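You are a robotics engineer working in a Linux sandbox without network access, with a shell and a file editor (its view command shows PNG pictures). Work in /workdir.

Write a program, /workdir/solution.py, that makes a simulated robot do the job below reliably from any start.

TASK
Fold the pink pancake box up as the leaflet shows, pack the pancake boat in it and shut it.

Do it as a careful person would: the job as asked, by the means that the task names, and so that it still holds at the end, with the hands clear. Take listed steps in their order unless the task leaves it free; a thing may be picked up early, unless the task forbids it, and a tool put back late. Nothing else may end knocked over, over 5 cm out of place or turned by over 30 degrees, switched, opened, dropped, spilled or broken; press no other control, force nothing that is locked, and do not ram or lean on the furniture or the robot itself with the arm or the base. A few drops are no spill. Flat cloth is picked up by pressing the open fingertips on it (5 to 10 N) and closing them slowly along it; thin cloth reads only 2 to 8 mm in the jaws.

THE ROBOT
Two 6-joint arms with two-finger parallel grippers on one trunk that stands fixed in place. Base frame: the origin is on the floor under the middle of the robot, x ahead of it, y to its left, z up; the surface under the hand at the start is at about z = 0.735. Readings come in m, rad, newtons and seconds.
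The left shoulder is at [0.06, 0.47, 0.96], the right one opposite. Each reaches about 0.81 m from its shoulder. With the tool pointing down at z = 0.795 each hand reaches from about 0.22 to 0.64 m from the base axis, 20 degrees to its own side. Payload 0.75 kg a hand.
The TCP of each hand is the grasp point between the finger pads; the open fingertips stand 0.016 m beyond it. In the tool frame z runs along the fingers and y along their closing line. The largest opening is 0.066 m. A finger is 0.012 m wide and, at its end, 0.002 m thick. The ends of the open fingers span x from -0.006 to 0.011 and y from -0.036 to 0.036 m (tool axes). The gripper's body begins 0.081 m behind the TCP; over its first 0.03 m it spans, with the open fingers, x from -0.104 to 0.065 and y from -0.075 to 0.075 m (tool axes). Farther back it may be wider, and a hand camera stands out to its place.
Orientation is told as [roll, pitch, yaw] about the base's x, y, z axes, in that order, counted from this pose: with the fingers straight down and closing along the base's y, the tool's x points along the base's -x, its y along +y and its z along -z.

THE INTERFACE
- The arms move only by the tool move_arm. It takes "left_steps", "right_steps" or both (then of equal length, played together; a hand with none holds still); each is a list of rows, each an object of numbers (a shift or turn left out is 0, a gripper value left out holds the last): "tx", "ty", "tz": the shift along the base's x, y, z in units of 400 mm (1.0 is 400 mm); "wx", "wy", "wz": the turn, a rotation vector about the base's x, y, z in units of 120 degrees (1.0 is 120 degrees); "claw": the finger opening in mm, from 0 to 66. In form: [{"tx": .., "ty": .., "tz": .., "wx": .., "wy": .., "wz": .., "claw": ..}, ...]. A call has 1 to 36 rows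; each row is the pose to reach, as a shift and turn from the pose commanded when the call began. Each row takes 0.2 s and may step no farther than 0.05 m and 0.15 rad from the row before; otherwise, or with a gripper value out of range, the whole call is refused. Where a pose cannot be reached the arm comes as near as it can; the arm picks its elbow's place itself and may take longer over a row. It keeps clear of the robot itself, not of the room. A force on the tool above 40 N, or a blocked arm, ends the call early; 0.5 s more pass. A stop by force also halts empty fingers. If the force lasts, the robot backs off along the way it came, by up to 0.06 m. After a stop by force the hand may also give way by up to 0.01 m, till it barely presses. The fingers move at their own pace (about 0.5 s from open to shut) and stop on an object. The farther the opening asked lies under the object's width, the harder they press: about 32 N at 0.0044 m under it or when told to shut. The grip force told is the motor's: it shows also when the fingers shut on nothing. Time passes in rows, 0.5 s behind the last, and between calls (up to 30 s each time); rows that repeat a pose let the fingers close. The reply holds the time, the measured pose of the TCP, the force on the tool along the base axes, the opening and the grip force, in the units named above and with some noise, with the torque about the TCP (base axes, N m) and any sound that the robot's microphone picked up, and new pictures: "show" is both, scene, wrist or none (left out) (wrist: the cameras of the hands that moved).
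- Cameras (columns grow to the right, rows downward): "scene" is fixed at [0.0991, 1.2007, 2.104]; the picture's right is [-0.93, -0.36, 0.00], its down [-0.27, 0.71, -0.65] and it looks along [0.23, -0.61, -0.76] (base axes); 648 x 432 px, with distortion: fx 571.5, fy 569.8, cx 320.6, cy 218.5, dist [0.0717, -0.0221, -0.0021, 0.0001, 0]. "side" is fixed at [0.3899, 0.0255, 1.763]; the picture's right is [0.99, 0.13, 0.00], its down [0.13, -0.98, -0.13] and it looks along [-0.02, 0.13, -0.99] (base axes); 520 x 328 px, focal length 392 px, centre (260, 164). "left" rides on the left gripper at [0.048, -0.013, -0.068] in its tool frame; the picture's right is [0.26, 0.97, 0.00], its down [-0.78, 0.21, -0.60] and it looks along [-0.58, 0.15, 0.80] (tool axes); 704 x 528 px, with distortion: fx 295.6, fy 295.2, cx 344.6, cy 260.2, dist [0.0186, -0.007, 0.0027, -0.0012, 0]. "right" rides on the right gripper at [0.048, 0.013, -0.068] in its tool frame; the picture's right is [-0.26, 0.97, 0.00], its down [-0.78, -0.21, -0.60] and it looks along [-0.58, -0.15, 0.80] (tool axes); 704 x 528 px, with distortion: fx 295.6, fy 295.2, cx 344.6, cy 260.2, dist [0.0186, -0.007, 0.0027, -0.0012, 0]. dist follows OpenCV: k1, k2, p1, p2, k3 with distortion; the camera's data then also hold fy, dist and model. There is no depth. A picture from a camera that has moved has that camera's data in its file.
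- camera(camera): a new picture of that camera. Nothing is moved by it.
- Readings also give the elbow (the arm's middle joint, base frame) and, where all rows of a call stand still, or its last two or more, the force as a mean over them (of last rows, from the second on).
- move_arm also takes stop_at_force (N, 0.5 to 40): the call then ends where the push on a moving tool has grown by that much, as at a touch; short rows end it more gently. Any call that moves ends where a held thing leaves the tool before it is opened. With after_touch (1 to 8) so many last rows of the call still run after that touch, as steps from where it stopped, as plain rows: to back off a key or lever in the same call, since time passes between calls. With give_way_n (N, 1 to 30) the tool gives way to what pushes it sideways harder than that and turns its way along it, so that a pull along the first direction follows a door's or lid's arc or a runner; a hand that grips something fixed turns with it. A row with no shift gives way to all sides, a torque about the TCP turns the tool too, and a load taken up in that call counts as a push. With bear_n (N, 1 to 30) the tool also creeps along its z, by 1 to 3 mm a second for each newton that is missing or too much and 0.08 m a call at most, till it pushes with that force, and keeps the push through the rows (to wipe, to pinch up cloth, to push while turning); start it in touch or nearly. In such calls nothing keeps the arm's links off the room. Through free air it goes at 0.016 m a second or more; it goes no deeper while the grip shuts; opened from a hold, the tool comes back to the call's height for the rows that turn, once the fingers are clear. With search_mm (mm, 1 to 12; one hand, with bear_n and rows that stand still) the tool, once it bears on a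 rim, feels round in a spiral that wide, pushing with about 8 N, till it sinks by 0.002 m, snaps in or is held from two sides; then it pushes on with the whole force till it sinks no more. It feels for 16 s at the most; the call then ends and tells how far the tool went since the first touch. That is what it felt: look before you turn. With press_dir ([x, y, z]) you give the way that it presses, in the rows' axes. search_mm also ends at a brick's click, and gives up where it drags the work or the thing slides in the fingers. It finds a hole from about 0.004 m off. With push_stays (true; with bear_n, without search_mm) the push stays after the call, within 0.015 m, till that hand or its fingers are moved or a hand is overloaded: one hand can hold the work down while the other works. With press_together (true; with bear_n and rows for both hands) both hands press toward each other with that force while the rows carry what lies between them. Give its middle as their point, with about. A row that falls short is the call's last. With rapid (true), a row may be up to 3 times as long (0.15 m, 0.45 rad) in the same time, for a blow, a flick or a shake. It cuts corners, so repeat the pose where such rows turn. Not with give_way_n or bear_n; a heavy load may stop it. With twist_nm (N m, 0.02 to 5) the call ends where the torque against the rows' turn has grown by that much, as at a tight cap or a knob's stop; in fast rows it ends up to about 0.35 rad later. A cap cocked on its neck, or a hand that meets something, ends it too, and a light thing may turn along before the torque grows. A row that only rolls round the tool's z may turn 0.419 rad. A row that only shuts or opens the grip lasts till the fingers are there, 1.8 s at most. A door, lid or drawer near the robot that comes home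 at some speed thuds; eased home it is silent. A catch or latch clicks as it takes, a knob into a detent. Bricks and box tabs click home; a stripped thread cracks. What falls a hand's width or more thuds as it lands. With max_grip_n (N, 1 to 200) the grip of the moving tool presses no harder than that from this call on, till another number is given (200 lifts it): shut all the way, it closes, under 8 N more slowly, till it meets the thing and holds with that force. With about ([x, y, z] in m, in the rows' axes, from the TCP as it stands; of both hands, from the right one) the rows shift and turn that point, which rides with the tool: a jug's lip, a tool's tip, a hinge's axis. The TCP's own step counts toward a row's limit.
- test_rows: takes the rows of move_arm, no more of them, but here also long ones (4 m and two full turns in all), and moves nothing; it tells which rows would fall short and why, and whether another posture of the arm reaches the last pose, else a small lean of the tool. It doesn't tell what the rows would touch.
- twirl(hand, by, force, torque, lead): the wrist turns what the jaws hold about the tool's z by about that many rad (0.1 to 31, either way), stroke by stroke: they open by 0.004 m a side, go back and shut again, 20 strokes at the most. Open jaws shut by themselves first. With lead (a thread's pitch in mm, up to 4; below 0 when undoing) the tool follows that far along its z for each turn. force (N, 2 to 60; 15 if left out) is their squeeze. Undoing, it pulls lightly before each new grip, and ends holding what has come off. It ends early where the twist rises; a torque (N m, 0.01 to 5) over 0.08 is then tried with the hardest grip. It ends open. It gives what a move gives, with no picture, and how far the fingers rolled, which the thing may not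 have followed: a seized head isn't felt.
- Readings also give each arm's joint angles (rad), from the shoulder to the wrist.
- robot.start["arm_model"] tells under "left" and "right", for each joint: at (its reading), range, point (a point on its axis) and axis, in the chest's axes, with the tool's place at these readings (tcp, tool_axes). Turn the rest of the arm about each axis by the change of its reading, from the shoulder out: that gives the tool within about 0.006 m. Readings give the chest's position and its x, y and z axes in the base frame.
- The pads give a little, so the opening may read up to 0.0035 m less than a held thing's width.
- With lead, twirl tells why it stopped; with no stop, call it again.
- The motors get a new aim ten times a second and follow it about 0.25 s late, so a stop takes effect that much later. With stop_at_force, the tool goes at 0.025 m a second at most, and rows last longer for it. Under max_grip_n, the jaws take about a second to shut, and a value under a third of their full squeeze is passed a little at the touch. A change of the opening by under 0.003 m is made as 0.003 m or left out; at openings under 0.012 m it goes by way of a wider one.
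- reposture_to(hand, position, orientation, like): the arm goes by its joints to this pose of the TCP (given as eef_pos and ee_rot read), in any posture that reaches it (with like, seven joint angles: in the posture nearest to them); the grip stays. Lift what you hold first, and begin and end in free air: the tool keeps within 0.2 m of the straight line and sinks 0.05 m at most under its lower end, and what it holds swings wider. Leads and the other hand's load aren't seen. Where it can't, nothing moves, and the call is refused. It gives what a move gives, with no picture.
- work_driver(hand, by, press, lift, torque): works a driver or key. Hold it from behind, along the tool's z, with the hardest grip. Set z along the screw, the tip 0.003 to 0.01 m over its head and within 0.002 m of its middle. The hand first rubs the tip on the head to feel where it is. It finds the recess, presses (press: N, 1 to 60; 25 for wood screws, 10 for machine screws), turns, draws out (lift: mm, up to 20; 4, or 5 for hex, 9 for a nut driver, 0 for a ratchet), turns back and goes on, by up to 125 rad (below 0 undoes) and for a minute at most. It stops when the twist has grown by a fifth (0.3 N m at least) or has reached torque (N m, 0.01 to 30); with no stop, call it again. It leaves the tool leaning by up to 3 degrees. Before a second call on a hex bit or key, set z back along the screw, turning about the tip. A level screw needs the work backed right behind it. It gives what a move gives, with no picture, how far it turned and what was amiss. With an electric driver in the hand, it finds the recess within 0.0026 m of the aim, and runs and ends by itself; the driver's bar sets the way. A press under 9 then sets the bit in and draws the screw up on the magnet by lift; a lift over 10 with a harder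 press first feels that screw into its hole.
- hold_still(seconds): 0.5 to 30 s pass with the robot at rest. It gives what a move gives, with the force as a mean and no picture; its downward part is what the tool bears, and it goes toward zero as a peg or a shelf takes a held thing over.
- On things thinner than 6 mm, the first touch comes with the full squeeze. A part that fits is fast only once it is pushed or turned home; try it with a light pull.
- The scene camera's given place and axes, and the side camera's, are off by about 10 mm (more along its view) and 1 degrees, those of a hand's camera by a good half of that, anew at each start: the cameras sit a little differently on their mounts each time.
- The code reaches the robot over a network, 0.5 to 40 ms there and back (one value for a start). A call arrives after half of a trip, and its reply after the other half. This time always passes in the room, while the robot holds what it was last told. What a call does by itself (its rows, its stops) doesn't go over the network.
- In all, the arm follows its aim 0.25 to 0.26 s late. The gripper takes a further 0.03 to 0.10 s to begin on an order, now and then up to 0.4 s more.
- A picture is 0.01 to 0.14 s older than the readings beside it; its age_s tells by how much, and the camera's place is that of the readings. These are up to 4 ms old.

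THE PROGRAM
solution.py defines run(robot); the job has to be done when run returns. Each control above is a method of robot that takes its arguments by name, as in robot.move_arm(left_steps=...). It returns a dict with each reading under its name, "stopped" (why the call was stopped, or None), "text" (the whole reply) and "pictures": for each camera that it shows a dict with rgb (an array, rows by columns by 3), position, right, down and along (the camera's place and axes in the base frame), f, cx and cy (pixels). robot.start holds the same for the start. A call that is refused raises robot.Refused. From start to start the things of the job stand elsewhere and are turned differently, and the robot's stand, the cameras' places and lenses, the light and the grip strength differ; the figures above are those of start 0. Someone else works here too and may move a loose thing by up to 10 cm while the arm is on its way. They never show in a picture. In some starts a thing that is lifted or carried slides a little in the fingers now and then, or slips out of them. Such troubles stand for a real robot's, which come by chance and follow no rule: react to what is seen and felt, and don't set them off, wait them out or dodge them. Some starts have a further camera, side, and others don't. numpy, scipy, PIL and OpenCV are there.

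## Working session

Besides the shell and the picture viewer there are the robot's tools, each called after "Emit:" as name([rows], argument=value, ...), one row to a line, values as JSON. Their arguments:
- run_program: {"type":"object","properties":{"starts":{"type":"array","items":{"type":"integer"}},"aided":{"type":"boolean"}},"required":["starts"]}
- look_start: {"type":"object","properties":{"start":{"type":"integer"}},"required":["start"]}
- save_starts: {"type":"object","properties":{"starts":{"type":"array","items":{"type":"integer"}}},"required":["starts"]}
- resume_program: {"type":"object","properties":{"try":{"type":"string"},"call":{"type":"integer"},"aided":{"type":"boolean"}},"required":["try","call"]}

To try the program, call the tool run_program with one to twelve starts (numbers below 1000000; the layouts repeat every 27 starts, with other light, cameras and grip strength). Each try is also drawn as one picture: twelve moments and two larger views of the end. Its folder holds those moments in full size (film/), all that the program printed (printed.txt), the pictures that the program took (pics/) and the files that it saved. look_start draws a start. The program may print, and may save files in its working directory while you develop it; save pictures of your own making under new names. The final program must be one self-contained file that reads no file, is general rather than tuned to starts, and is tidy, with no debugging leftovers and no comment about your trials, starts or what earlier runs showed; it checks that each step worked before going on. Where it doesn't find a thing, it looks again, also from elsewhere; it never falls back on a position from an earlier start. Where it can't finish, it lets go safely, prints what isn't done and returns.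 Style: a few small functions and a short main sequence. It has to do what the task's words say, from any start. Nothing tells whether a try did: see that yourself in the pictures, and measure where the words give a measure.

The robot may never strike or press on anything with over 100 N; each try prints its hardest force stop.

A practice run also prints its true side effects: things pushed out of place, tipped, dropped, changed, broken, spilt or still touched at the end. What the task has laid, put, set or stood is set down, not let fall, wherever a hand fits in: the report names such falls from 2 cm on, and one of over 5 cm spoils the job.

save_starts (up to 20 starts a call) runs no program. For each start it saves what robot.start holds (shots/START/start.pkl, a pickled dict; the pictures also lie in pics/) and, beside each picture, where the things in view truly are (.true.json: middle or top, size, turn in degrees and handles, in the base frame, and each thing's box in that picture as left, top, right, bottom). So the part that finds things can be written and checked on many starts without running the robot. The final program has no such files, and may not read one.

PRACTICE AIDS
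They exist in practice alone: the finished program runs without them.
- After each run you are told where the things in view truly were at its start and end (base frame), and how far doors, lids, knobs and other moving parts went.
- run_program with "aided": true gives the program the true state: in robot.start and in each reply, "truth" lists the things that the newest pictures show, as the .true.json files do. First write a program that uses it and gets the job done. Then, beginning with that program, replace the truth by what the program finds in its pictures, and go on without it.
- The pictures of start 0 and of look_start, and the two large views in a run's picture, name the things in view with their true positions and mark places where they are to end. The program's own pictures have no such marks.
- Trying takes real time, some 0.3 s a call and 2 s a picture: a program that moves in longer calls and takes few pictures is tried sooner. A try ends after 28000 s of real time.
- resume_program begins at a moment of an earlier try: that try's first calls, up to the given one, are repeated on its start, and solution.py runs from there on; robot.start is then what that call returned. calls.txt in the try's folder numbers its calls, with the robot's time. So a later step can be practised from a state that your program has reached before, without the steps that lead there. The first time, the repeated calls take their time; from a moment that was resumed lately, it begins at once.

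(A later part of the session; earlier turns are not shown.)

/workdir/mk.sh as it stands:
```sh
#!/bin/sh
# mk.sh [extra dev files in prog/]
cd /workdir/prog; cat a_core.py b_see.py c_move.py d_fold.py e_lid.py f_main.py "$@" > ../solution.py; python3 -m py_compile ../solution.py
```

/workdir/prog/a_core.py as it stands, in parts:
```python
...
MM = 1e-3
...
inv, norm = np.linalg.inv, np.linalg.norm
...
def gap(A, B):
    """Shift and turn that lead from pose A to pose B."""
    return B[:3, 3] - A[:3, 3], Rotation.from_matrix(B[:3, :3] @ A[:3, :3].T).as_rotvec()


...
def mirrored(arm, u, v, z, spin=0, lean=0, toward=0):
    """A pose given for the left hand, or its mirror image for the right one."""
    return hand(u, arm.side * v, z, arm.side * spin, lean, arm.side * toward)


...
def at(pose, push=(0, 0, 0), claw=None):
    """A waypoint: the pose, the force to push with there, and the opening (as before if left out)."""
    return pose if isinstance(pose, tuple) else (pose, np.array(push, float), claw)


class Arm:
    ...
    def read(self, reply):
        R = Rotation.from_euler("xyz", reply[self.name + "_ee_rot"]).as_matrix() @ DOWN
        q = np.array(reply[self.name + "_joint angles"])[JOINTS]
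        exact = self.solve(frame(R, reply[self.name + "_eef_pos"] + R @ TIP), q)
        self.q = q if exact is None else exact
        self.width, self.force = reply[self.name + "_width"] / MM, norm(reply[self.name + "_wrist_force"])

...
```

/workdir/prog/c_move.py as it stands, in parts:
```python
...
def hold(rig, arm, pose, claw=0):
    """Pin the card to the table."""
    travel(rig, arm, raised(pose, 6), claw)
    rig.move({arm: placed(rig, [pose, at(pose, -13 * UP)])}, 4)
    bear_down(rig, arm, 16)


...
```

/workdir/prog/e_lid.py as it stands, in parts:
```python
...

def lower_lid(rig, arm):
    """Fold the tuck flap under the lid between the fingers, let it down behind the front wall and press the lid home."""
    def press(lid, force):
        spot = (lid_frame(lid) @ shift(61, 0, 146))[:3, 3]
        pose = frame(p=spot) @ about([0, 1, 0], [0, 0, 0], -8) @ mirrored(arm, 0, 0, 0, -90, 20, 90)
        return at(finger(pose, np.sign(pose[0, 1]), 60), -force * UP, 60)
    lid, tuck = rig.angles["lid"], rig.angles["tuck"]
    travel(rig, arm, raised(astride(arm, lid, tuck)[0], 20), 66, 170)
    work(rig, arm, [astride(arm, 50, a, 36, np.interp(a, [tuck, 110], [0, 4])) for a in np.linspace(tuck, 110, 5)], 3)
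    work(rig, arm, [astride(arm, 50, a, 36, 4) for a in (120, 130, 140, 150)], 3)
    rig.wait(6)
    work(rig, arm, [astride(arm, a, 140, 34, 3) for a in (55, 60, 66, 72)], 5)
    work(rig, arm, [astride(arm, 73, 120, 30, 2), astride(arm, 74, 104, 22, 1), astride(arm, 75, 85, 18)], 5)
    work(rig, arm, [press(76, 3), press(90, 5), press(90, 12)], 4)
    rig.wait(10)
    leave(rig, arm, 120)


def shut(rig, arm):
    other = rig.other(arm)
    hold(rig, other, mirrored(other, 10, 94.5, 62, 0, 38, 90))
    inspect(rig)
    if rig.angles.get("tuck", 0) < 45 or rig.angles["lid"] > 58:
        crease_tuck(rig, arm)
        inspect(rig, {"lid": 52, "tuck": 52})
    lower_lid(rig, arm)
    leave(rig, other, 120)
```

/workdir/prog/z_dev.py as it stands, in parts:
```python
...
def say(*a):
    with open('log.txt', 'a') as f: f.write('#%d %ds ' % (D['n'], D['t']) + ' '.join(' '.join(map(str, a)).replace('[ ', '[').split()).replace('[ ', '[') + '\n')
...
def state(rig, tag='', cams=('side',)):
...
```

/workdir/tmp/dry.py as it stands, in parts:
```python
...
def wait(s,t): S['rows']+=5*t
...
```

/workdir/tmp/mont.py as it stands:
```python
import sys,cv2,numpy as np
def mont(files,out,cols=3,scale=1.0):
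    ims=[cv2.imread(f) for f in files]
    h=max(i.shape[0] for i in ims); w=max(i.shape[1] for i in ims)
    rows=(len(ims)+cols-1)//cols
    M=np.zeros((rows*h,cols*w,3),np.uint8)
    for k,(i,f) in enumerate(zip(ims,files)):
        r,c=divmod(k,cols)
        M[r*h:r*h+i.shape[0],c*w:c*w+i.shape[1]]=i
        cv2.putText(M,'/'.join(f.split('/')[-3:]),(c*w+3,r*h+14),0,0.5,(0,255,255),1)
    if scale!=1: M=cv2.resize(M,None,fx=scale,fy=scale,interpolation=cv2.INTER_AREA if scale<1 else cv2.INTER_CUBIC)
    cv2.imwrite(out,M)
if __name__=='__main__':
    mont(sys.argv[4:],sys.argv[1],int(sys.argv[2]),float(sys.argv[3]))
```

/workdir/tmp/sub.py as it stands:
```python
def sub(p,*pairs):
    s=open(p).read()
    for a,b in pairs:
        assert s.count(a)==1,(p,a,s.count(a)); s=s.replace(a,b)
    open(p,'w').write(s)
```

```bash
cd /workdir && for s in 36 39 40 48 52; do echo $s $(tail -9 runs/073_start$s/calls.txt | awk '{printf "%s:%s ", $2,substr($4,1,4)}'); done; ls runs/073_start36 | head -50 | tr '\n' ' '
cat > prog/x.py <<'E'
RESUME, STOP = ('073_start36', 11), 11
_leave, _route = leave, route
def leave(rig, arm, height=85):
    state(rig, 'before leave ' + arm.name, ('scene', 'left', 'right')); _leave(rig, arm, height); state(rig, 'after leave ' + arm.name, ('scene', 'left', 'right'))
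def route(arm, pose, claw, height=85):
    w = _route(arm, pose, claw, height)
    say('route', arm.name, [(at(p)[0][:3, 3] / MM).round().astype(int).tolist() for p in w], 'turn', np.degrees(norm(gap(arm.goal, pose)[1])).round())
    return w
E
./mk.sh z_dev.py x.py
```

```text
36 1016.4:move 1020.1:move 1023.1:move 1033.7:hold 1035.8:move 1038.2:move 1044.0:move 1044.0:came 1044.2:came
39 1031.4:move 1035.2:move 1038.2:move 1048.7:hold 1050.8:move 1053.2:move 1059.3:move 1059.3:came 1059.4:came
40 1030.4:move 1034.2:move 1037.1:move 1047.6:hold 1049.8:move 1052.1:move 1058.5:move 1058.6:came 1058.6:came
48 1069.4:move 1073.2:move 1076.1:move 1086.7:hold 1088.8:move 1091.2:move 1097.6:move 1097.7:came 1097.7:came
52 1033.8:move 1039.6:move 1039.7:came 1039.7:came 1041.7:came 1041.7:came 1045.7:move 1045.7:came 1045.8:came
boat031.pkl boat034.pkl boat048.pkl boat336.pkl boat338.pkl boat359.pkl calls.txt film film.png log.txt pics printed.txt see051.pkl see056.pkl see084.pkl see108.pkl see131.pkl see137.pkl see149.pkl see154.pkl see181.pkl see188.pkl see201.pkl see208.pkl see219.pkl see228.pkl see237.pkl see247.pkl see269.pkl see280.pkl see290.pkl see300.pkl see323.pkl see334.pkl see363.pkl see385.pkl see393.pkl see405.pkl see421.pkl solution.py step1.pkl step10.pkl step11.pkl step2.pkl step3.pkl step4.pkl step5.pkl step6.pkl step7.pkl step8.pkl 
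```

Emit:
resume_program(try="073_start36", call=385, aided=true)

```text
start 36: the program ran to its end; ended at 1042 s after 47 calls; force stops 0; side effects: none; picture: runs/074_start36/film.png
truly, at the start (base frame, m): pink pancake box middle [0.319, 0.094, 0.736], turned -94.0 degrees; pancake boat middle [0.505, -0.176, 0.753], turned -10.0 degrees; pink pancake box inside top [0.323, 0.093, 0.738], turned -94.0 degrees; pink pancake box left outer wall middle [0.328, 0.221, 0.736], turned to -0.0 degrees (shut 90.0, open 0.0); pink pancake box right inner wall middle [0.306, -0.098, 0.736], turned to 0.0 degrees (shut 90.0, open 0.0); pink pancake box left wall top middle [0.33, 0.253, 0.736], turned to 0.0 degrees (shut 90.0, open 0.0); pink pancake box right wall top middle [0.308, -0.066, 0.736], turned to 0.0 degrees (shut 90.0, open 0.0); pink pancake box left back ear middle [0.414, 0.208, 0.736], turned to 0.0 degrees (shut 90.0, open 0.0); pink pancake box left inner wall middle [0.332, 0.285, 0.736], turned to 0.0 degrees (shut 90.0, open 0.0); pink pancake box right outer wall middle [0.31, -0.034, 0.736], turned to -0.0 degrees (shut 90.0, open 0.0); pink pancake box right front ear middle [0.224, -0.021, 0.736], turned to -0.0 degrees (shut 90.0, open 0.0); pink pancake box left front ear middle [0.241, 0.22, 0.736], turned to -0.0 degrees (shut 90.0, open 0.0); pink pancake box back wall middle [0.407, 0.087, 0.736], turned to -0.0 degrees (shut 90.0, open 0.0); pink pancake box right back ear middle [0.397, -0.033, 0.736], turned to 0.0 degrees (shut 90.0, open 0.0); pink pancake box left lid wing middle [0.501, 0.19, 0.736], turned to 0.0 degrees (shut 90.0, open 0.0); pink pancake box front wall middle [0.231, 0.1, 0.736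], turned to 0.0 degrees (shut 90.0, open 0.0)
truly, at the end (base frame, m): pink pancake box middle [0.312, -0.101, 0.736], turned -46.0 degrees; pancake boat middle [0.306, -0.088, 0.756], turned -45.0 degrees; pink pancake box inside top [0.315, -0.098, 0.738], turned -46.0 degrees; pink pancake box right wall top middle [0.378, -0.169, 0.795], turned to 87.9 degrees (shut 90.0, open 0.0); pink pancake box lid middle [0.312, -0.1, 0.793], turned to 90.2 degrees (shut 90.0, open 0.0); pink pancake box right lid wing middle [0.372, -0.164, 0.772], turned to 88.8 degrees (shut 90.0, open 0.0); pink pancake box right inner wall middle [0.375, -0.167, 0.766], turned to 91.4 degrees (shut 90.0, open 0.0); pink pancake box right outer wall middle [0.38, -0.172, 0.766], turned to 89.5 degrees (shut 90.0, open 0.0); pink pancake box right front ear middle [0.354, -0.192, 0.765], turned to 89.5 degrees (shut 90.0, open 0.0); pink pancake box tuck flap middle [0.271, -0.14, 0.766], turned to 89.4 degrees (shut 90.0, open 0.0); pink pancake box front wall middle [0.269, -0.142, 0.765], turned to 89.2 degrees (shut 90.0, open 0.0); pink pancake box back wall middle [0.354, -0.06, 0.766], turned to 91.1 degrees (shut 90.0, open 0.0); pink pancake box left wall top middle [0.246, -0.032, 0.795], turned to 89.5 degrees (shut 90.0, open 0.0); pink pancake box left lid wing middle [0.251, -0.038, 0.772], turned to 88.7 degrees (shut 90.0, open 0.0); pink pancake box left inner wall middle [0.248, -0.035, 0.766], turned to 90.0 degrees (shut 90.0, open 0.0); pink pancake box left front ear middle [0.222, -0.055, 0.765], turned to 89.5 degrees (shut 90.0, open 0.0)
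truly, parts that move: pink pancake box left outer wall turns from 90 (shut) to 0 (open) degrees: -0 at the start, -0.7 to 90.8 on the way, 89.5 at the end; pink pancake box right inner wall turns from 90 (shut) to 0 (open) degrees: 0 at the start, 0 to 109.2 on the way, 91.4 at the end; pink pancake box left wall top turns from 90 (shut) to 0 (open) degrees: 0 at the start, -0.2 to 99 on the way, 89.5 at the end; pink pancake box right wall top turns from 90 (shut) to 0 (open) degrees: 0 at the start, -1.4 to 97.7 on the way, 87.9 at the end; pink pancake box left back ear turns from 90 (shut) to 0 (open) degrees: 0 at the start, 0 to 172 on the way, 89.7 at the end; pink pancake box left inner wall turns from 90 (shut) to 0 (open) degrees: 0 at the start, 0 to 110.6 on the way, 90 at the end; pink pancake box right outer wall turns from 90 (shut) to 0 (open) degrees: -0 at the start, -0 to 91 on the way, 89.5 at the end; pink pancake box right front ear turns from 90 (shut) to 0 (open) degrees: -0 at the start, -75.8 to 171.3 on the way, 89.5 at the end
```

```bash
cd /workdir && tail -12 runs/074_start36/log.txt | cut -c1-330; ls runs/074_start36/pics | grep png | tail -16 | tr '\n' ' '
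```

```text
#393 949s see[shut] 0.97 box 366,-3,-0.4 err -1.6,-2.2,-0.5 TILT 1 lid=64(63)
#402 983s route left [[337, 158, 190], [337, 158, 190], [337, 158, 190], [345, 147, 150], [345, 147, 150]] turn 70.0
#404 988s see[shut] 0.98 box 367,-3,-0.7 err -0.7,-1.1,-0.2 lid=53(52) tuck=53(53)
#404 988s route left [[345, 147, 170], [345, 147, 170], [345, 147, 170], [329, -2, 170], [329, -2, 136]] turn 9.0
#418 1031s before leave left moved 1,1,0.2 t0 RR=95 f=89 RG=88 tuck=90 RW=90 RI=85 RbE=90 lid=91 RfE=90 LfE=90 LG=89 LR=90 LI=90 LW=90 b=91 |l [-53 5 55] e[4 5 -2] F[-1 3 20] w60.5 |r [12 -90 61] e[3 3 -1] F[2 2 15] w0.0
#422 1033s after leave left moved 1,1,0.2 t0 |l [-60 -2 120] e[-3 -2 0] F[0 -1 -5] w60.1 |r [12 -90 61] e[3 3 -1] F[1 1 17] w0.0
#425 1033s before leave right moved 1,1,0.2 t0 |l [-60 -2 120] e[-3 -2 0] F[0 -1 -5] w60.1 |r [12 -90 61] e[3 3 -1] F[1 1 17] w0.0
#429 1036s after leave right moved 1,-24,0.2 t19 |l [-60 -3 122] e[-2 -3 2] F[-1 -1 -4] w60.1 |r [12 -90 121] e[2 3 1] F[-1 0 -5] w0.0
#429 1036s route left [[310, -2, 120], [345, 147, 150], [345, 147, 150], [345, 147, 150], [345, 147, 150]] turn 8.0
#429 1036s route right [[375, -95, 120], [345, -153, 150], [345, -153, 150], [345, -153, 150], [345, -153, 150]] turn 92.0
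#432 1042s see[achieve] 0.76 box 333,-82,11.3 err 23.5,1.2,-32.5 lid=90(90) tuck=-69(89)
#432 1042s DONE holds 16/16
445_left.png 457_left.png 470_scene.png 471_left.png 472_right.png 474_scene.png 475_left.png 476_right.png 477_scene.png 478_left.png 479_right.png 481_scene.png 482_left.png 483_right.png 485_left.png 486_right.png 
```

```bash
cd /workdir && P=runs/074_start36/pics; python3 tmp/mont.py tmp/a.png 2 0.9 $P/478_left.png $P/479_right.png $P/482_left.png $P/483_right.png
```

```text
(no output)
```

View /workdir/tmp/a.png

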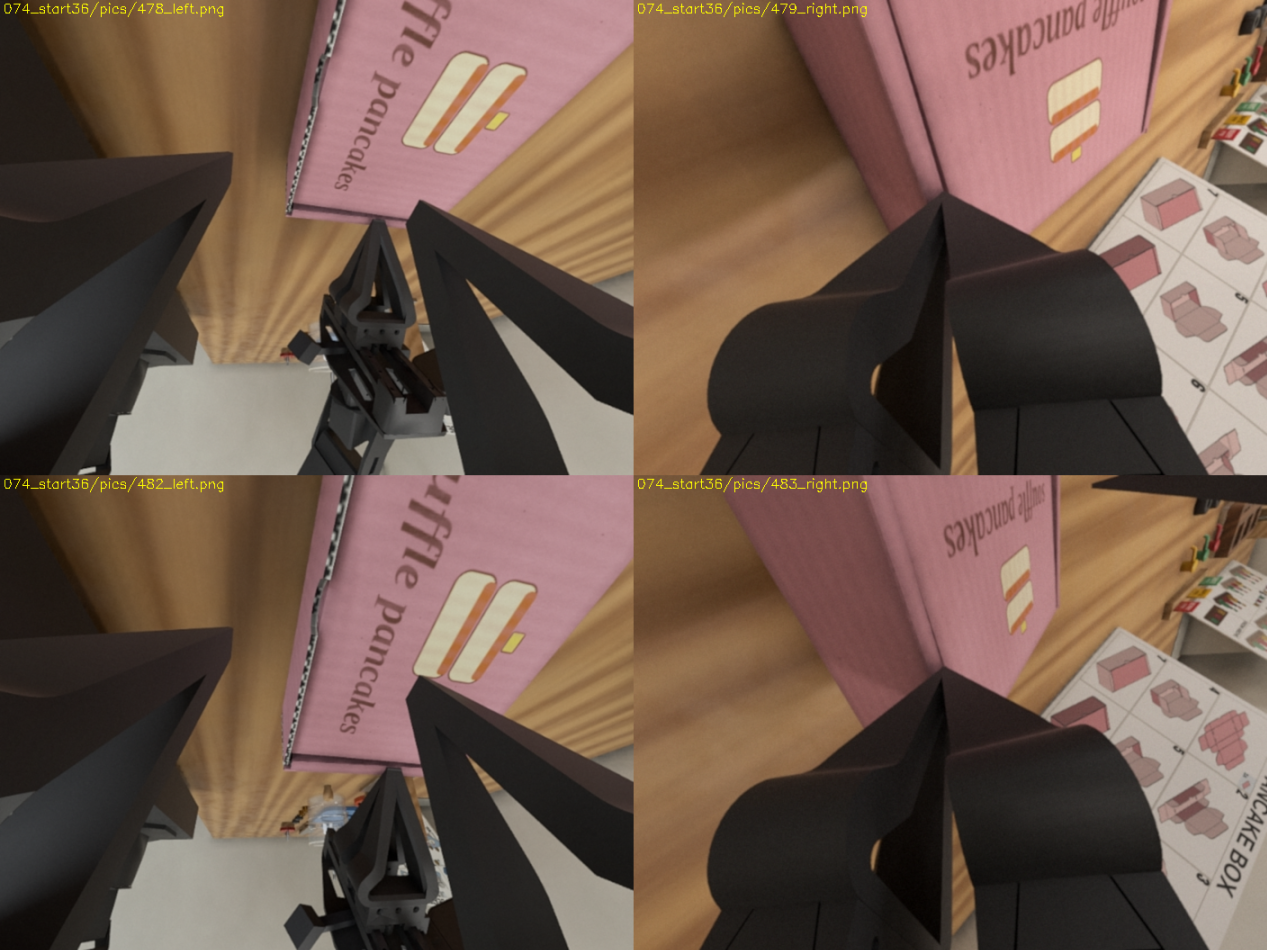

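```bash
cd /workdir && python3 - <<'E'
exec(open('tmp/sub.py').read())
sub('prog/e_lid.py',("""press(90, 12)], 4)
    rig.wait(10)
    leave(rig, arm, 120)
""","""press(90, 12)], 4)
"""),("""    lower_lid(rig, arm)
    leave(rig, other, 120)
""","""    lower_lid(rig, arm)
    let_go(rig, other, 0)
    rig.wait(8)
    leave(rig, arm, 120)
"""),("mirrored(other, 10, 94.5, 62, 0, 38, 90)","mirrored(other, 10, 95.5, 62, 0, 38, 90)"),
("def shut(rig, arm):\n", 'def shut(rig, arm):\n    """Steady the box by its rim; that hand goes first, while the other one still presses the lid."""\n'))
E
cat > prog/x.py <<'E'
RESUME, STOP = ('073_start36', 11), 11
_leave, _letgo = leave, let_go
def leave(rig, arm, height=85):
    state(rig, 'before leave ' + arm.name, ('scene', 'left', 'right')); _leave(rig, arm, height); state(rig, 'after leave ' + arm.name, ('scene', 'left', 'right'))
def let_go(rig, arm, *a):
    state(rig, 'before let_go ' + arm.name, ('scene', 'left', 'right')); _letgo(rig, arm, *a)
E
./mk.sh z_dev.py x.py
```

```text
(no output)
```

Emit:
resume_program(try="073_start36", call=385, aided=true)

```text
start 36: the program ran to its end; ended at 1041 s after 46 calls; force stops 0; side effects: none; picture: runs/075_start36/film.png
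truly, at the start (base frame, m): pink pancake box middle [0.319, 0.094, 0.736], turned -94.0 degrees; pancake boat middle [0.505, -0.176, 0.753], turned -10.0 degrees; pink pancake box inside top [0.323, 0.093, 0.738], turned -94.0 degrees; pink pancake box left outer wall middle [0.328, 0.221, 0.736], turned to -0.0 degrees (shut 90.0, open 0.0); pink pancake box right inner wall middle [0.306, -0.098, 0.736], turned to 0.0 degrees (shut 90.0, open 0.0); pink pancake box left wall top middle [0.33, 0.253, 0.736], turned to 0.0 degrees (shut 90.0, open 0.0); pink pancake box right wall top middle [0.308, -0.066, 0.736], turned to 0.0 degrees (shut 90.0, open 0.0); pink pancake box left back ear middle [0.414, 0.208, 0.736], turned to 0.0 degrees (shut 90.0, open 0.0); pink pancake box left inner wall middle [0.332, 0.285, 0.736], turned to 0.0 degrees (shut 90.0, open 0.0); pink pancake box right outer wall middle [0.31, -0.034, 0.736], turned to -0.0 degrees (shut 90.0, open 0.0); pink pancake box right front ear middle [0.224, -0.021, 0.736], turned to -0.0 degrees (shut 90.0, open 0.0); pink pancake box left front ear middle [0.241, 0.22, 0.736], turned to -0.0 degrees (shut 90.0, open 0.0); pink pancake box back wall middle [0.407, 0.087, 0.736], turned to -0.0 degrees (shut 90.0, open 0.0); pink pancake box right back ear middle [0.397, -0.033, 0.736], turned to 0.0 degrees (shut 90.0, open 0.0); pink pancake box left lid wing middle [0.501, 0.19, 0.736], turned to 0.0 degrees (shut 90.0, open 0.0); pink pancake box front wall middle [0.231, 0.1, 0.736], turned to 0.0 degrees (shut 90.0, open 0.0)
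truly, at the end (base frame, m): pink pancake box middle [0.364, -0.004, 0.737], turned -92.0 degrees; pink pancake box right wall top middle [0.361, -0.099, 0.794], turned to 94.9 degrees (shut 90.0, open 0.0); pink pancake box left wall top middle [0.368, 0.091, 0.795], turned to 89.5 degrees (shut 90.0, open 0.0); pink pancake box right lid wing middle [0.361, -0.092, 0.771], turned to 88.1 degrees (shut 90.0, open 0.0); pink pancake box right outer wall middle [0.361, -0.103, 0.766], turned to 89.6 degrees (shut 90.0, open 0.0); pink pancake box left lid wing middle [0.367, 0.083, 0.771], turned to 88.9 degrees (shut 90.0, open 0.0); pink pancake box left outer wall middle [0.368, 0.094, 0.766], turned to 89.5 degrees (shut 90.0, open 0.0); pink pancake box right inner wall middle [0.361, -0.096, 0.765], turned to 85.2 degrees (shut 90.0, open 0.0); pink pancake box left inner wall middle [0.368, 0.087, 0.766], turned to 89.8 degrees (shut 90.0, open 0.0); pink pancake box lid middle [0.365, -0.004, 0.792], turned to 91.0 degrees (shut 90.0, open 0.0); pink pancake box front wall middle [0.305, -0.002, 0.765], turned to 89.2 degrees (shut 90.0, open 0.0); pink pancake box tuck flap middle [0.309, -0.002, 0.764], turned to 90.3 degrees (shut 90.0, open 0.0); pink pancake box back wall middle [0.423, -0.006, 0.766], turned to 91.3 degrees (shut 90.0, open 0.0); leaflet middle [0.702, 0.166, 0.868], turned -82.0 degrees; beater whisk middle [0.585, -0.461, 0.819], turned -90.0 degrees; wooden crank knob middle [0.46, -0.54, 0.753], turned -90.0 degrees
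truly, parts that move: pink pancake box left outer wall turns from 90 (shut) to 0 (open) degrees: -0 at the start, -0 to 89.5 on the way, 89.5 at the end; pink pancake box right inner wall turns from 90 (shut) to 0 (open) degrees: 0 at the start, 0 to 85.7 on the way, 85.2 at the end; pink pancake box left wall top turns from 90 (shut) to 0 (open) degrees: 0 at the start, 0 to 89.5 on the way, 89.5 at the end; pink pancake box right wall top turns from 90 (shut) to 0 (open) degrees: 0 at the start, 0 to 95 on the way, 94.9 at the end; pink pancake box left back ear turns from 90 (shut) to 0 (open) degrees: 0 at the start, 0 to 0 on the way, 0 at the end; pink pancake box left inner wall turns from 90 (shut) to 0 (open) degrees: 0 at the start, 0 to 89.8 on the way, 89.8 at the end; pink pancake box right outer wall turns from 90 (shut) to 0 (open) degrees: -0 at the start, -0 to 89.6 on the way, 89.6 at the end; pink pancake box right front ear turns from 90 (shut) to 0 (open) degrees: -0 at the start, -0 to 89.5 on the way, 89.5 at the end
```

```bash
cd /workdir && tail -9 runs/075_start36/log.txt | cut -c1-330; sed -i 's/073_start36/073_start52/' prog/x.py; ./mk.sh z_dev.py x.py
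```

```text
#385 0s STEP 11 shut
#393 949s see[shut] 0.97 box 366,-4,-0.6 err -2.1,-2.1,-0.1 TILT 1 lid=64(63)
#403 978s before let_go left moved 3,1,-0.5 t0 RR=95 RG=90 RW=90 RI=85 LG=88 LR=90 tuck=57 lid=52 LW=90 b=91 f=90 RbE=90 LfE=90 LI=90 |l [-54 70 122] e[-1 0 -3] F[4 -3 -8] w2.0 |r [10 -88 60] e[-1 5 -2] F[1 2 15] w0.0
#407 988s see[shut] 0.98 box 367,-4,-0.9 err -0.3,-1.6,0.2 lid=53(52) tuck=54(53)
#419 1020s before let_go right moved 3,1,-1.4 t0 tuck=91 lid=91 |l [-52 5 55] e[5 5 -2] F[2 0 17] w60.8 |r [9 -88 60] e[-1 4 -2] F[1 0 16] w0.0
#424 1032s before leave left moved 3,1,-1.4 t0 |l [-52 5 55] e[5 5 -2] F[0 2 19] w60.8 |r [11 -121 103] e[1 2 1] F[3 3 -4] w0.0
#428 1035s after leave left moved 1,2,-1.4 t0 RfE=90 |l [-58 -1 121] e[-1 -1 1] F[0 -1 -4] w60.5 |r [11 -121 103] e[1 2 1] F[3 2 -3] w0.0
#431 1041s see[achieve] 0.94 box 368,-3,-2.0 err -1.1,-0.5,0.2 lid=88(91) tuck=90(90)
#431 1041s DONE holds 16/15
```

Emit:
resume_program(try="073_start52", call=386, aided=true)

```text
start 52: the program ran to its end; ended at 1043 s after 52 calls; force stops 0; side effects: none; picture: runs/076_start52/film.png
truly, at the start (base frame, m): pink pancake box middle [0.312, -0.05, 0.736], turned -86.0 degrees; pancake boat middle [0.461, -0.304, 0.753], turned -78.0 degrees; pink pancake box inside top [0.316, -0.049, 0.738], turned -86.0 degrees; beater whisk middle [0.585, -0.511, 0.819], turned -90.0 degrees; whisk rack middle [0.585, -0.545, 0.8], turned -90.0 degrees; beater whisk middle [0.585, -0.579, 0.819], turned -90.0 degrees; wooden crank knob middle [0.46, -0.59, 0.753], turned -90.0 degrees; pink pancake box left outer wall middle [0.302, 0.078, 0.736], turned to -0.0 degrees (shut 90.0, open 0.0); pink pancake box left wall top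 middle [0.3, 0.11, 0.736], turned to 0.0 degrees (shut 90.0, open 0.0); pink pancake box right inner wall middle [0.326, -0.241, 0.736], turned to 0.0 degrees (shut 90.0, open 0.0); pink pancake box left front ear middle [0.216, 0.065, 0.736], turned to -0.0 degrees (shut 90.0, open 0.0); pink pancake box left inner wall middle [0.298, 0.142, 0.736], turned to 0.0 degrees (shut 90.0, open 0.0); pink pancake box left back ear middle [0.389, 0.078, 0.736], turned to 0.0 degrees (shut 90.0, open 0.0); pink pancake box right wall top middle [0.324, -0.209, 0.736], turned to 0.0 degrees (shut 90.0, open 0.0); pink pancake box front wall middle [0.224, -0.056, 0.736], turned to 0.0 degrees (shut 90.0, open 0.0); pink pancake box back wall middle [0.4, -0.043, 0.736], turned to -0.0 degrees (shut 90.0, open 0.0)
truly, at the end (base frame, m): pink pancake box middle [0.312, -0.095, 0.736], turned -41.0 degrees; pancake boat middle [0.297, -0.093, 0.756], turned -40.0 degrees; pink pancake box inside top [0.314, -0.092, 0.738], turned -41.0 degrees; pink pancake box right front ear middle [0.361, -0.183, 0.765], turned to 89.6 degrees (shut 90.0, open 0.0); pink pancake box right wall top middle [0.383, -0.158, 0.794], turned to 91.5 degrees (shut 90.0, open 0.0); pink pancake box front wall middle [0.272, -0.14, 0.765], turned to 89.3 degrees (shut 90.0, open 0.0); pink pancake box tuck flap middle [0.274, -0.138, 0.765], turned to 88.8 degrees (shut 90.0, open 0.0); pink pancake box right lid wing middle [0.378, -0.154, 0.771], turned to 87.7 degrees (shut 90.0, open 0.0); pink pancake box left back ear middle [0.261, -0.008, 0.764], turned to 89.6 degrees (shut 90.0, open 0.0); pink pancake box left wall top middle [0.24, -0.033, 0.795], turned to 89.2 degrees (shut 90.0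, open 0.0); pink pancake box right inner wall middle [0.381, -0.156, 0.766], turned to 88.9 degrees (shut 90.0, open 0.0); pink pancake box right outer wall middle [0.386, -0.161, 0.766], turned to 89.6 degrees (shut 90.0, open 0.0); pink pancake box lid middle [0.312, -0.095, 0.793], turned to 90.7 degrees (shut 90.0, open 0.0); pink pancake box left lid wing middle [0.246, -0.038, 0.771], turned to 88.8 degrees (shut 90.0, open 0.0); pink pancake box left outer wall middle [0.238, -0.03, 0.766], turned to 89.5 degrees (shut 90.0, open 0.0); pink pancake box left inner wall middle [0.243, -0.035, 0.766], turned to 90.2 degrees (shut 90.0, open 0.0)
truly, parts that move: pink pancake box left outer wall turns from 90 (shut) to 0 (open) degrees: -0 at the start, -0 to 90.9 on the way, 89.5 at the end; pink pancake box left wall top turns from 90 (shut) to 0 (open) degrees: 0 at the start, -1.2 to 98.7 on the way, 89.2 at the end; pink pancake box right inner wall turns from 90 (shut) to 0 (open) degrees: 0 at the start, 0 to 109.5 on the way, 88.9 at the end; pink pancake box left front ear turns from 90 (shut) to 0 (open) degrees: -0 at the start, -77.4 to 170.7 on the way, 89.5 at the end; pink pancake box left inner wall turns from 90 (shut) to 0 (open) degrees: 0 at the start, 0 to 107.5 on the way, 90.2 at the end; pink pancake box left back ear turns from 90 (shut) to 0 (open) degrees: 0 at the start, 0 to 172 on the way, 89.6 at the end; pink pancake box right wall top turns from 90 (shut) to 0 (open) degrees: 0 at the start, -0.2 to 97.7 on the way, 91.5 at the end; pink pancake box front wall turns from 90 (shut) to 0 (open) degrees: 0 at the start, 0 to 160.7 on the way, 89.3 at the end
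```

```bash
cd /workdir && tail -9 runs/076_start52/log.txt | cut -c1-330
```

```text
#386 0s STEP 11 shut
#394 945s see[shut] 0.97 box 367,-1,-0.6 err -1.1,-1.4,-0.2 lid=67(65)
#404 974s before let_go left moved 3,1,-0.4 t0 RR=95 RG=88 RW=90 RI=85 RbE=90 RfE=90 LG=88 LR=89 tuck=58 LfE=90 lid=52 LI=90 LW=90 |l [-53 70 121] e[0 0 -3] F[1 0 -6] w2.0 |r [11 -90 61] e[1 4 -1] F[0 0 19] w0.0
#408 984s see[shut] 0.98 box 368,-2,-0.9 err -1.2,-1.9,0.0 lid=53(52) tuck=54(53)
#421 1016s before let_go right moved 3,1,-1.7 t0 f=89 tuck=89 lid=91 |l [-54 4 55] e[3 4 -3] F[1 3 20] w60.2 |r [10 -91 61] e[0 4 -1] F[-1 -2 20] w0.0
#426 1028s before leave left moved -10,-30,-6.1 t8 |l [-66 -14 66] e[-9 -14 8] F[0 -5 21] w60.9 |r [-10 -113 89] e[-20 11 -12] F[4 14 -18] w0.0
#430 1031s after leave left moved 14,-47,-8.2 t11 b=91 |l [-59 -2 119] e[-1 -2 -1] F[1 -2 -5] w59.8 |r [8 -126 100] e[-1 -1 -1] F[3 2 -5] w0.0
#438 1043s see[achieve] 0.95 box 304,-94,49.4 err -0.8,0.2,0.5 lid=90(91) tuck=90(89)
#438 1043s DONE holds 16/15
```

```bash
cd /workdir; ls runs/076_start52/pics | grep png | tail -24 | tr '\n' ' '; python3 - <<'E'
import cv2, glob, numpy as np
P=sorted(glob.glob('runs/076_start52/pics/*_right.png'))[-7:]
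print(P)
ims=[]
for p in P[:6]:
    im=cv2.imread(p)[120:300,255:435]; im=cv2.resize(im,None,fx=2.3,fy=2.3,interpolation=cv2.INTER_CUBIC); im=np.uint8(np.clip(im*1.5,0,255)); cv2.putText(im,p[-13:],(3,15),0,0.5,(0,255,255)); ims.append(im)
cv2.imwrite('tmp/a.png',np.vstack([np.hstack(ims[:3]),np.hstack(ims[3:6])]))
E
```

```text
440_right.png 448_left.png 457_scene.png 458_left.png 459_right.png 463_left.png 474_scene.png 475_left.png 476_right.png 479_scene.png 480_left.png 481_right.png 483_scene.png 484_left.png 485_right.png 487_left.png 488_right.png 489_left.png 490_right.png 492_left.png 493_right.png ['runs/076_start52/pics/459_right.png', 'runs/076_start52/pics/476_right.png', 'runs/076_start52/pics/481_right.png', 'runs/076_start52/pics/485_right.png', 'runs/076_start52/pics/488_right.png', 'runs/076_start52/pics/490_right.png', 'runs/076_start52/pics/493_right.png']
```

View /workdir/tmp/a.png

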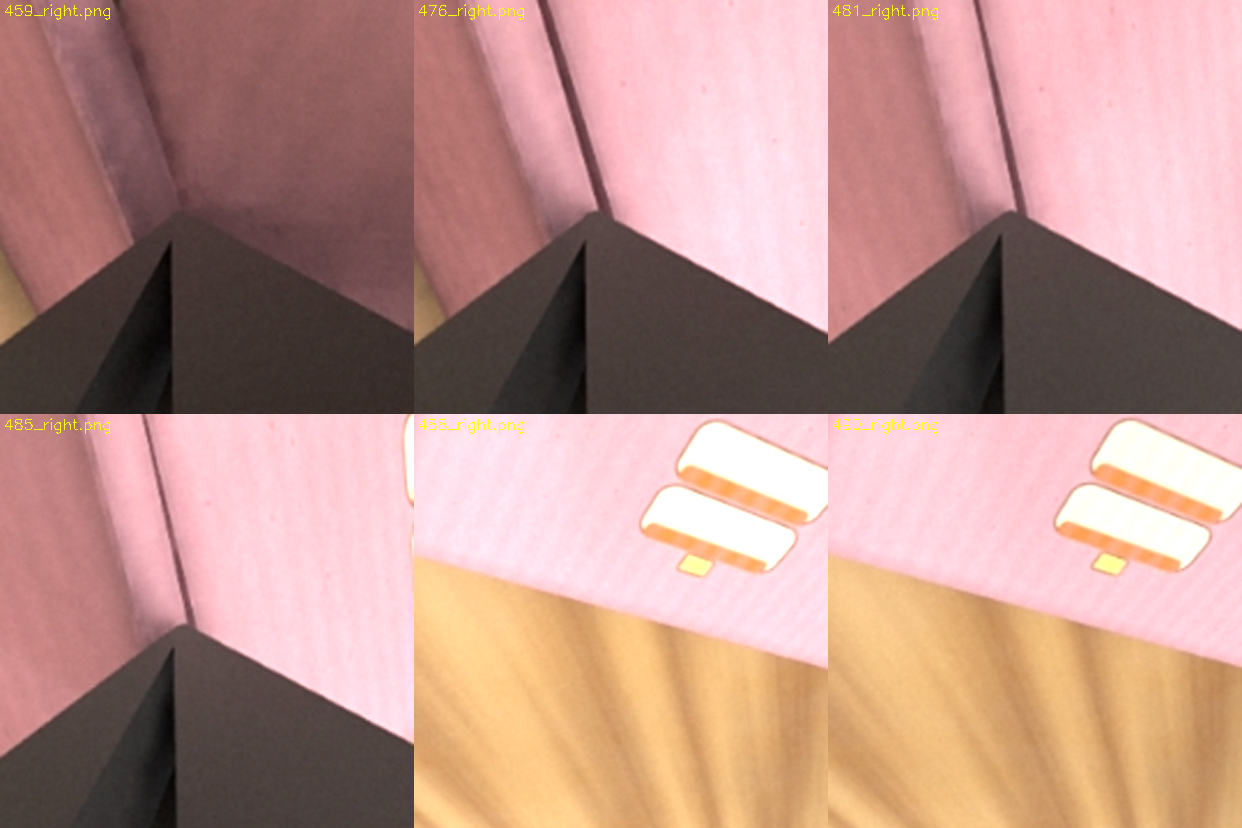

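```bash
cd /workdir && python3 - <<'E'
exec(open('tmp/sub.py').read())
sub('prog/e_lid.py',("hold(rig, other, mirrored(other, 10, 95.5, 62, 0, 38, 90))","hold(rig, other, mirrored(other, 10, 97.5, 62.5, 90, 30, 90), 50)"),("    let_go(rig, other, 0)\n","    let_go(rig, other, 50)\n"))
E
cp prog/x.py tmp/x_shut.py; ./mk.sh z_dev.py; BOX=-30 python3 tmp/dry.py 0 2>&1 | tail -3; grep -n "HANDS" tmp/dry.py; ./mk.sh z_dev.py x.py
```

```text
The boat is packed and the box is shut.
0 909s calibrate/survey l q5 14 ; calibrate/survey r q5 16 ; fold_tray/fold_front_ear l q5 15 ; fold_tray/fold_front_ear hands 8 Lhousing/Rhousing@[-103   -6  170]; fold_front_ear/let_go l q5 15 ; fold_tray/fold_front_ear r q5 15 ; fold_front_ear/let_go r q5 15 ; fold_side/roll_side r q5 16 ; fold_side/roll_side l q5 16 ; shut/lower_lid l stand 2 
27:        A,B=self.left.pose(),self.right.pose(); d=dist(apply(inv(A)@B,G)/MM); i=INFO['last']; note('hands',d,int(os.environ.get('HANDS',12)),'L'+i[0]+'/R'+PN[i[1]//125]+'@'+str(np.int32(apply(inv(self.box)@B,G[i[1]])/MM))); d=dist(apply(inv(B)@A,G)/MM); i=INFO['last']; note('hands',d,int(os.environ.get('HANDS',12)),'R'+i[0]+'/L'+PN[i[1]//125]+'@'+str(np.int32(apply(inv(self.box)@A,G[i[1]])/MM)))
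```

Emit:
resume_program(try="073_start52", call=386, aided=true)

```text
start 52: the program ran to its end; ended at 1044 s after 49 calls; force stops 0; side effects: none; picture: runs/077_start52/film.png
truly, at the start (base frame, m): pink pancake box middle [0.312, -0.05, 0.736], turned -86.0 degrees; pancake boat middle [0.461, -0.304, 0.753], turned -78.0 degrees; pink pancake box inside top [0.316, -0.049, 0.738], turned -86.0 degrees; beater whisk middle [0.585, -0.511, 0.819], turned -90.0 degrees; whisk rack middle [0.585, -0.545, 0.8], turned -90.0 degrees; beater whisk middle [0.585, -0.579, 0.819], turned -90.0 degrees; wooden crank knob middle [0.46, -0.59, 0.753], turned -90.0 degrees; pink pancake box left outer wall middle [0.302, 0.078, 0.736], turned to -0.0 degrees (shut 90.0, open 0.0); pink pancake box left wall top middle [0.3, 0.11, 0.736], turned to 0.0 degrees (shut 90.0, open 0.0); pink pancake box right inner wall middle [0.326, -0.241, 0.736], turned to 0.0 degrees (shut 90.0, open 0.0); pink pancake box left front ear middle [0.216, 0.065, 0.736], turned to -0.0 degrees (shut 90.0, open 0.0); pink pancake box left inner wall middle [0.298, 0.142, 0.736], turned to 0.0 degrees (shut 90.0, open 0.0); pink pancake box left back ear middle [0.389, 0.078, 0.736], turned to 0.0 degrees (shut 90.0, open 0.0); pink pancake box right wall top middle [0.324, -0.209, 0.736], turned to 0.0 degrees (shut 90.0, open 0.0); pink pancake box front wall middle [0.224, -0.056, 0.736], turned to 0.0 degrees (shut 90.0, open 0.0); pink pancake box back wall middle [0.4, -0.043, 0.736], turned to -0.0 degrees (shut 90.0, open 0.0)
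truly, at the end (base frame, m): pink pancake box left wall top middle [0.379, 0.093, 0.795], turned to 89.2 degrees (shut 90.0, open 0.0); pink pancake box right wall top middle [0.375, -0.098, 0.794], turned to 92.2 degrees (shut 90.0, open 0.0); pink pancake box left lid wing middle [0.379, 0.085, 0.771], turned to 88.9 degrees (shut 90.0, open 0.0); pink pancake box left outer wall middle [0.379, 0.096, 0.766], turned to 89.5 degrees (shut 90.0, open 0.0); pink pancake box left inner wall middle [0.379, 0.089, 0.766], turned to 90.1 degrees (shut 90.0, open 0.0); pink pancake box right lid wing middle [0.375, -0.09, 0.771], turned to 88.9 degrees (shut 90.0, open 0.0); pink pancake box right outer wall middle [0.375, -0.101, 0.766], turned to 89.5 degrees (shut 90.0, open 0.0); pink pancake box right inner wall middle [0.375, -0.094, 0.766], turned to 87.1 degrees (shut 90.0, open 0.0); pink pancake box lid middle [0.378, -0.003, 0.792], turned to 91.1 degrees (shut 90.0, open 0.0); pink pancake box front wall middle [0.318, -0.001, 0.765], turned to 89.2 degrees (shut 90.0, open 0.0); pink pancake box tuck flap middle [0.321, -0.001, 0.764], turned to 88.5 degrees (shut 90.0, open 0.0); pink pancake box back wall middle [0.436, -0.004, 0.766], turned to 91.2 degrees (shut 90.0, open 0.0); leaflet middle [0.723, 0.002, 0.868], turned -79.0 degrees; beater whisk middle [0.585, -0.511, 0.819], turned -90.0 degrees
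truly, parts that move: pink pancake box left outer wall turns from 90 (shut) to 0 (open) degrees: -0 at the start, -0 to 89.5 on the way, 89.5 at the end; pink pancake box left wall top turns from 90 (shut) to 0 (open) degrees: 0 at the start, 0 to 89.2 on the way, 89.2 at the end; pink pancake box right inner wall turns from 90 (shut) to 0 (open) degrees: 0 at the start, 0 to 87.1 on the way, 87.1 at the end; pink pancake box left front ear turns from 90 (shut) to 0 (open) degrees: -0 at the start, -0 to 89.5 on the way, 89.5 at the end; pink pancake box left inner wall turns from 90 (shut) to 0 (open) degrees: 0 at the start, 0 to 90.1 on the way, 90.1 at the end; pink pancake box left back ear turns from 90 (shut) to 0 (open) degrees: 0 at the start, 0 to 0 on the way, 0 at the end; pink pancake box right wall top turns from 90 (shut) to 0 (open) degrees: 0 at the start, 0 to 92.2 on the way, 92.2 at the end; pink pancake box front wall turns from 90 (shut) to 0 (open) degrees: 0 at the start, 0 to 89.5 on the way, 89.2 at the end
```

```bash
cd /workdir && tail -10 runs/077_start52/log.txt | cut -c1-330; P=runs/077_start52/pics; python3 tmp/mont.py tmp/a.png 3 0.6 $(ls $P/*_right.png | tail -5 | head -2) $(ls $P/*_scene.png | tail -3 | head -1) $(ls $P/*_left.png | tail -4 | head -3)
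```

```text
#386 0s STEP 11 shut
#395 949s see[shut] 0.97 box 366,-2,-0.6 err -1.5,-2.0,-0.2 lid=66(65)
#405 978s before let_go left moved 3,2,-0.4 t1 RR=92 RG=88 RW=90 RI=87 LG=88 LR=89 tuck=56 LW=90 lid=54 f=90 b=90 RbE=90 LfE=90 LI=90 |l [-54 69 120] e[-1 -1 -4] F[2 -1 -8] w2.0 |r [15 -101 60] e[4 -5 -3] F[0 -1 28] w49.6
#409 988s see[shut] 0.98 box 369,-2,-0.9 err -1.0,-2.2,0.0 lid=54(53) tuck=53(53)
#422 1021s before let_go right moved 1,2,-0.0 t0 tuck=89 lid=91 |l [-54 5 55] e[3 5 -3] F[0 4 19] w60.5 |r [13 -101 59] e[4 -5 -3] F[1 0 26] w49.3
#427 1032s before leave left |l [-54 5 55] e[3 5 -3] F[0 5 21] w60.5 |r [12 -124 105] e[2 -3 0] F[5 2 -3] w49.6
#431 1035s after leave left RfE=90 |l [-59 -1 119] e[-1 -1 -1] F[1 -1 -5] w59.8 |r [12 -124 106] e[2 -3 0] F[3 3 -2] w49.6
#435 1044s see[achieve] 0.95 box 369,-1,-0.9 lid=87(91) tuck=90(88)
#435 1044s DONE holds 16/28
```

View /workdir/tmp/a.png

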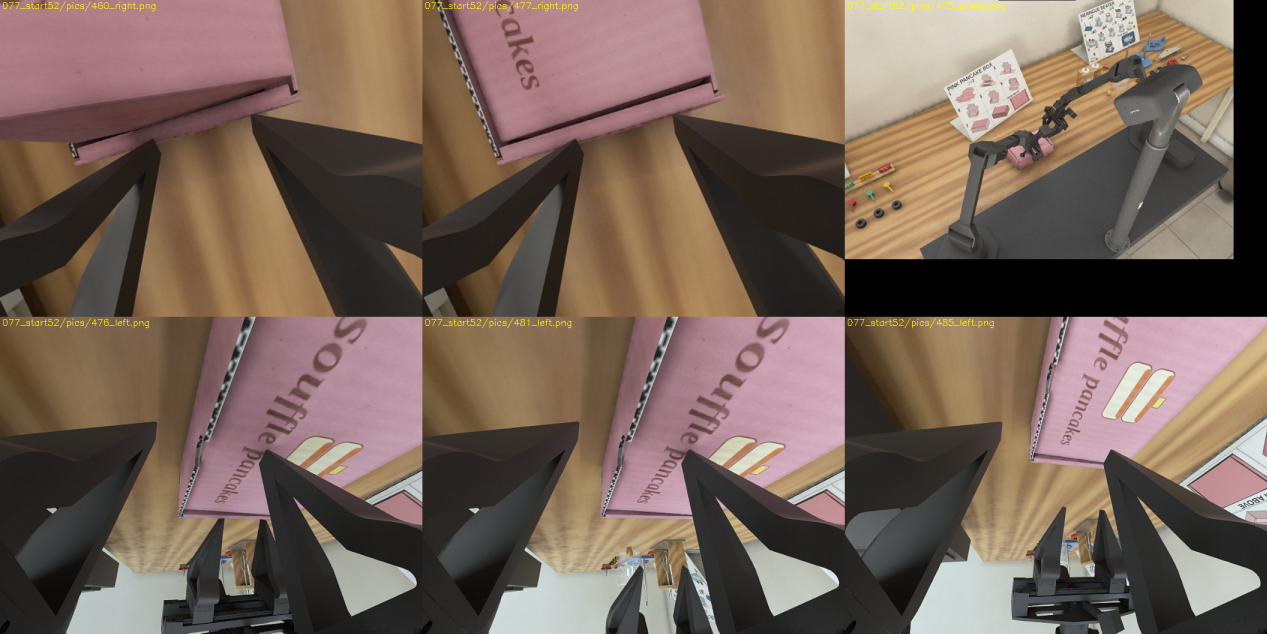

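```bash
cd /workdir && sed -i 's/mirrored(other, 10, 97.5, 62.5, 90, 30, 90)/mirrored(other, 10, 95.5, 62.5, 90, 30, 90)/' prog/e_lid.py; sed -i 's/073_start52/073_start36/' prog/x.py; ./mk.sh z_dev.py x.py; grep -h "STEP 11" runs/073_start{43,49,51}/log.txt
```

```text
#392 933s STEP 11 shut
#388 963s STEP 11 shut
#391 944s STEP 11 shut
```

Emit:
resume_program(try="073_start36", call=385, aided=true)

```text
start 36: the program ran to its end; ended at 1049 s after 49 calls; force stops 0; side effects: none; picture: runs/078_start36/film.png
truly, at the start (base frame, m): pink pancake box middle [0.319, 0.094, 0.736], turned -94.0 degrees; pancake boat middle [0.505, -0.176, 0.753], turned -10.0 degrees; pink pancake box inside top [0.323, 0.093, 0.738], turned -94.0 degrees; pink pancake box left outer wall middle [0.328, 0.221, 0.736], turned to -0.0 degrees (shut 90.0, open 0.0); pink pancake box right inner wall middle [0.306, -0.098, 0.736], turned to 0.0 degrees (shut 90.0, open 0.0); pink pancake box left wall top middle [0.33, 0.253, 0.736], turned to 0.0 degrees (shut 90.0, open 0.0); pink pancake box right wall top middle [0.308, -0.066, 0.736], turned to 0.0 degrees (shut 90.0, open 0.0); pink pancake box left back ear middle [0.414, 0.208, 0.736], turned to 0.0 degrees (shut 90.0, open 0.0); pink pancake box left inner wall middle [0.332, 0.285, 0.736], turned to 0.0 degrees (shut 90.0, open 0.0); pink pancake box right outer wall middle [0.31, -0.034, 0.736], turned to -0.0 degrees (shut 90.0, open 0.0); pink pancake box right front ear middle [0.224, -0.021, 0.736], turned to -0.0 degrees (shut 90.0, open 0.0); pink pancake box left front ear middle [0.241, 0.22, 0.736], turned to -0.0 degrees (shut 90.0, open 0.0); pink pancake box back wall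 middle [0.407, 0.087, 0.736], turned to -0.0 degrees (shut 90.0, open 0.0); pink pancake box right back ear middle [0.397, -0.033, 0.736], turned to 0.0 degrees (shut 90.0, open 0.0); pink pancake box left lid wing middle [0.501, 0.19, 0.736], turned to 0.0 degrees (shut 90.0, open 0.0); pink pancake box front wall middle [0.231, 0.1, 0.736], turned to 0.0 degrees (shut 90.0, open 0.0)
truly, at the end (base frame, m): pink pancake box middle [0.363, -0.003, 0.736], turned -91.0 degrees; pink pancake box left wall top middle [0.365, 0.092, 0.795], turned to 89.5 degrees (shut 90.0, open 0.0); pink pancake box right wall top middle [0.362, -0.098, 0.794], turned to 93.6 degrees (shut 90.0, open 0.0); pink pancake box left lid wing middle [0.365, 0.085, 0.771], turned to 88.9 degrees (shut 90.0, open 0.0); pink pancake box left outer wall middle [0.365, 0.096, 0.766], turned to 89.5 degrees (shut 90.0, open 0.0); pink pancake box left inner wall middle [0.365, 0.089, 0.766], turned to 89.8 degrees (shut 90.0, open 0.0); pink pancake box right lid wing middle [0.362, -0.09, 0.771], turned to 88.9 degrees (shut 90.0, open 0.0); pink pancake box right outer wall middle [0.362, -0.101, 0.766], turned to 89.5 degrees (shut 90.0, open 0.0); pink pancake box right inner wall middle [0.362, -0.094, 0.766], turned to 85.7 degrees (shut 90.0, open 0.0); pink pancake box lid middle [0.363, -0.003, 0.792], turned to 91.0 degrees (shut 90.0, open 0.0); pink pancake box front wall middle [0.304, -0.002, 0.765], turned to 89.2 degrees (shut 90.0, open 0.0); pink pancake box tuck flap middle [0.307, -0.002, 0.764], turned to 89.7 degrees (shut 90.0, open 0.0); pink pancake box back wall middle [0.422, -0.004, 0.766], turned to 91.3 degrees (shut 90.0, open 0.0); leaflet middle [0.702, 0.166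, 0.868], turned -82.0 degrees; beater whisk middle [0.585, -0.461, 0.819], turned -90.0 degrees; wooden crank knob middle [0.46, -0.54, 0.753], turned -90.0 degrees
truly, parts that move: pink pancake box left outer wall turns from 90 (shut) to 0 (open) degrees: -0 at the start, -0 to 89.5 on the way, 89.5 at the end; pink pancake box right inner wall turns from 90 (shut) to 0 (open) degrees: 0 at the start, 0 to 85.7 on the way, 85.7 at the end; pink pancake box left wall top turns from 90 (shut) to 0 (open) degrees: 0 at the start, 0 to 89.5 on the way, 89.5 at the end; pink pancake box right wall top turns from 90 (shut) to 0 (open) degrees: 0 at the start, 0 to 93.6 on the way, 93.6 at the end; pink pancake box left back ear turns from 90 (shut) to 0 (open) degrees: 0 at the start, 0 to 0 on the way, 0 at the end; pink pancake box left inner wall turns from 90 (shut) to 0 (open) degrees: 0 at the start, 0 to 89.8 on the way, 89.8 at the end; pink pancake box right outer wall turns from 90 (shut) to 0 (open) degrees: -0 at the start, -0 to 89.8 on the way, 89.5 at the end; pink pancake box right front ear turns from 90 (shut) to 0 (open) degrees: -0 at the start, -0 to 89.7 on the way, 89.7 at the end
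```

```bash
cd /workdir && tail -10 runs/078_start36/log.txt | cut -c1-330; P=runs/078_start36/pics; python3 tmp/mont.py tmp/a.png 2 0.8 $(ls $P/*_right.png | tail -5 | head -2)
```

```text
#385 0s STEP 11 shut
#394 953s see[shut] 0.97 box 366,-2,-0.3 err -1.8,-1.4,0.2 lid=65(63)
#404 982s before let_go left moved 3,0,-0.2 t0 RR=94 RG=88 RW=90 RI=86 LG=88 LR=90 tuck=57 LW=90 lid=52 f=90 b=91 LfE=90 LI=90 |l [-55 69 121] e[-2 -1 -3] F[4 -4 -8] w2.0 |r [13 -99 61] e[4 -4 -1] F[0 3 24] w49.9
#408 992s see[shut] 0.98 box 367,-3,-0.9 err -0.6,-1.3,-0.4 lid=53(52) tuck=54(53)
#421 1024s before let_go right moved 2,1,-0.2 t0 tuck=90 lid=91 |l [-52 5 55] e[5 5 -2] F[0 3 21] w60.1 |r [13 -99 61] e[4 -5 -1] F[-1 0 24] w49.9
#426 1036s before leave left moved 2,1,-0.2 t0 |l [-53 5 55] e[5 5 -2] F[0 4 20] w60.1 |r [12 -121 106] e[2 -3 0] F[3 4 -4] w49.9
#430 1039s after leave left moved 1,1,-0.2 t0 RfE=90 |l [-59 -2 120] e[-2 -2 0] F[1 0 -5] w59.7 |r [12 -121 106] e[2 -3 0] F[2 3 -2] w49.9
#434 1048s see[achieve] 0.94 box 366,-2,-0.8 err -1.3,-0.2,0.3 lid=88(91) tuck=90(90)
#434 1048s DONE holds 16/25
```

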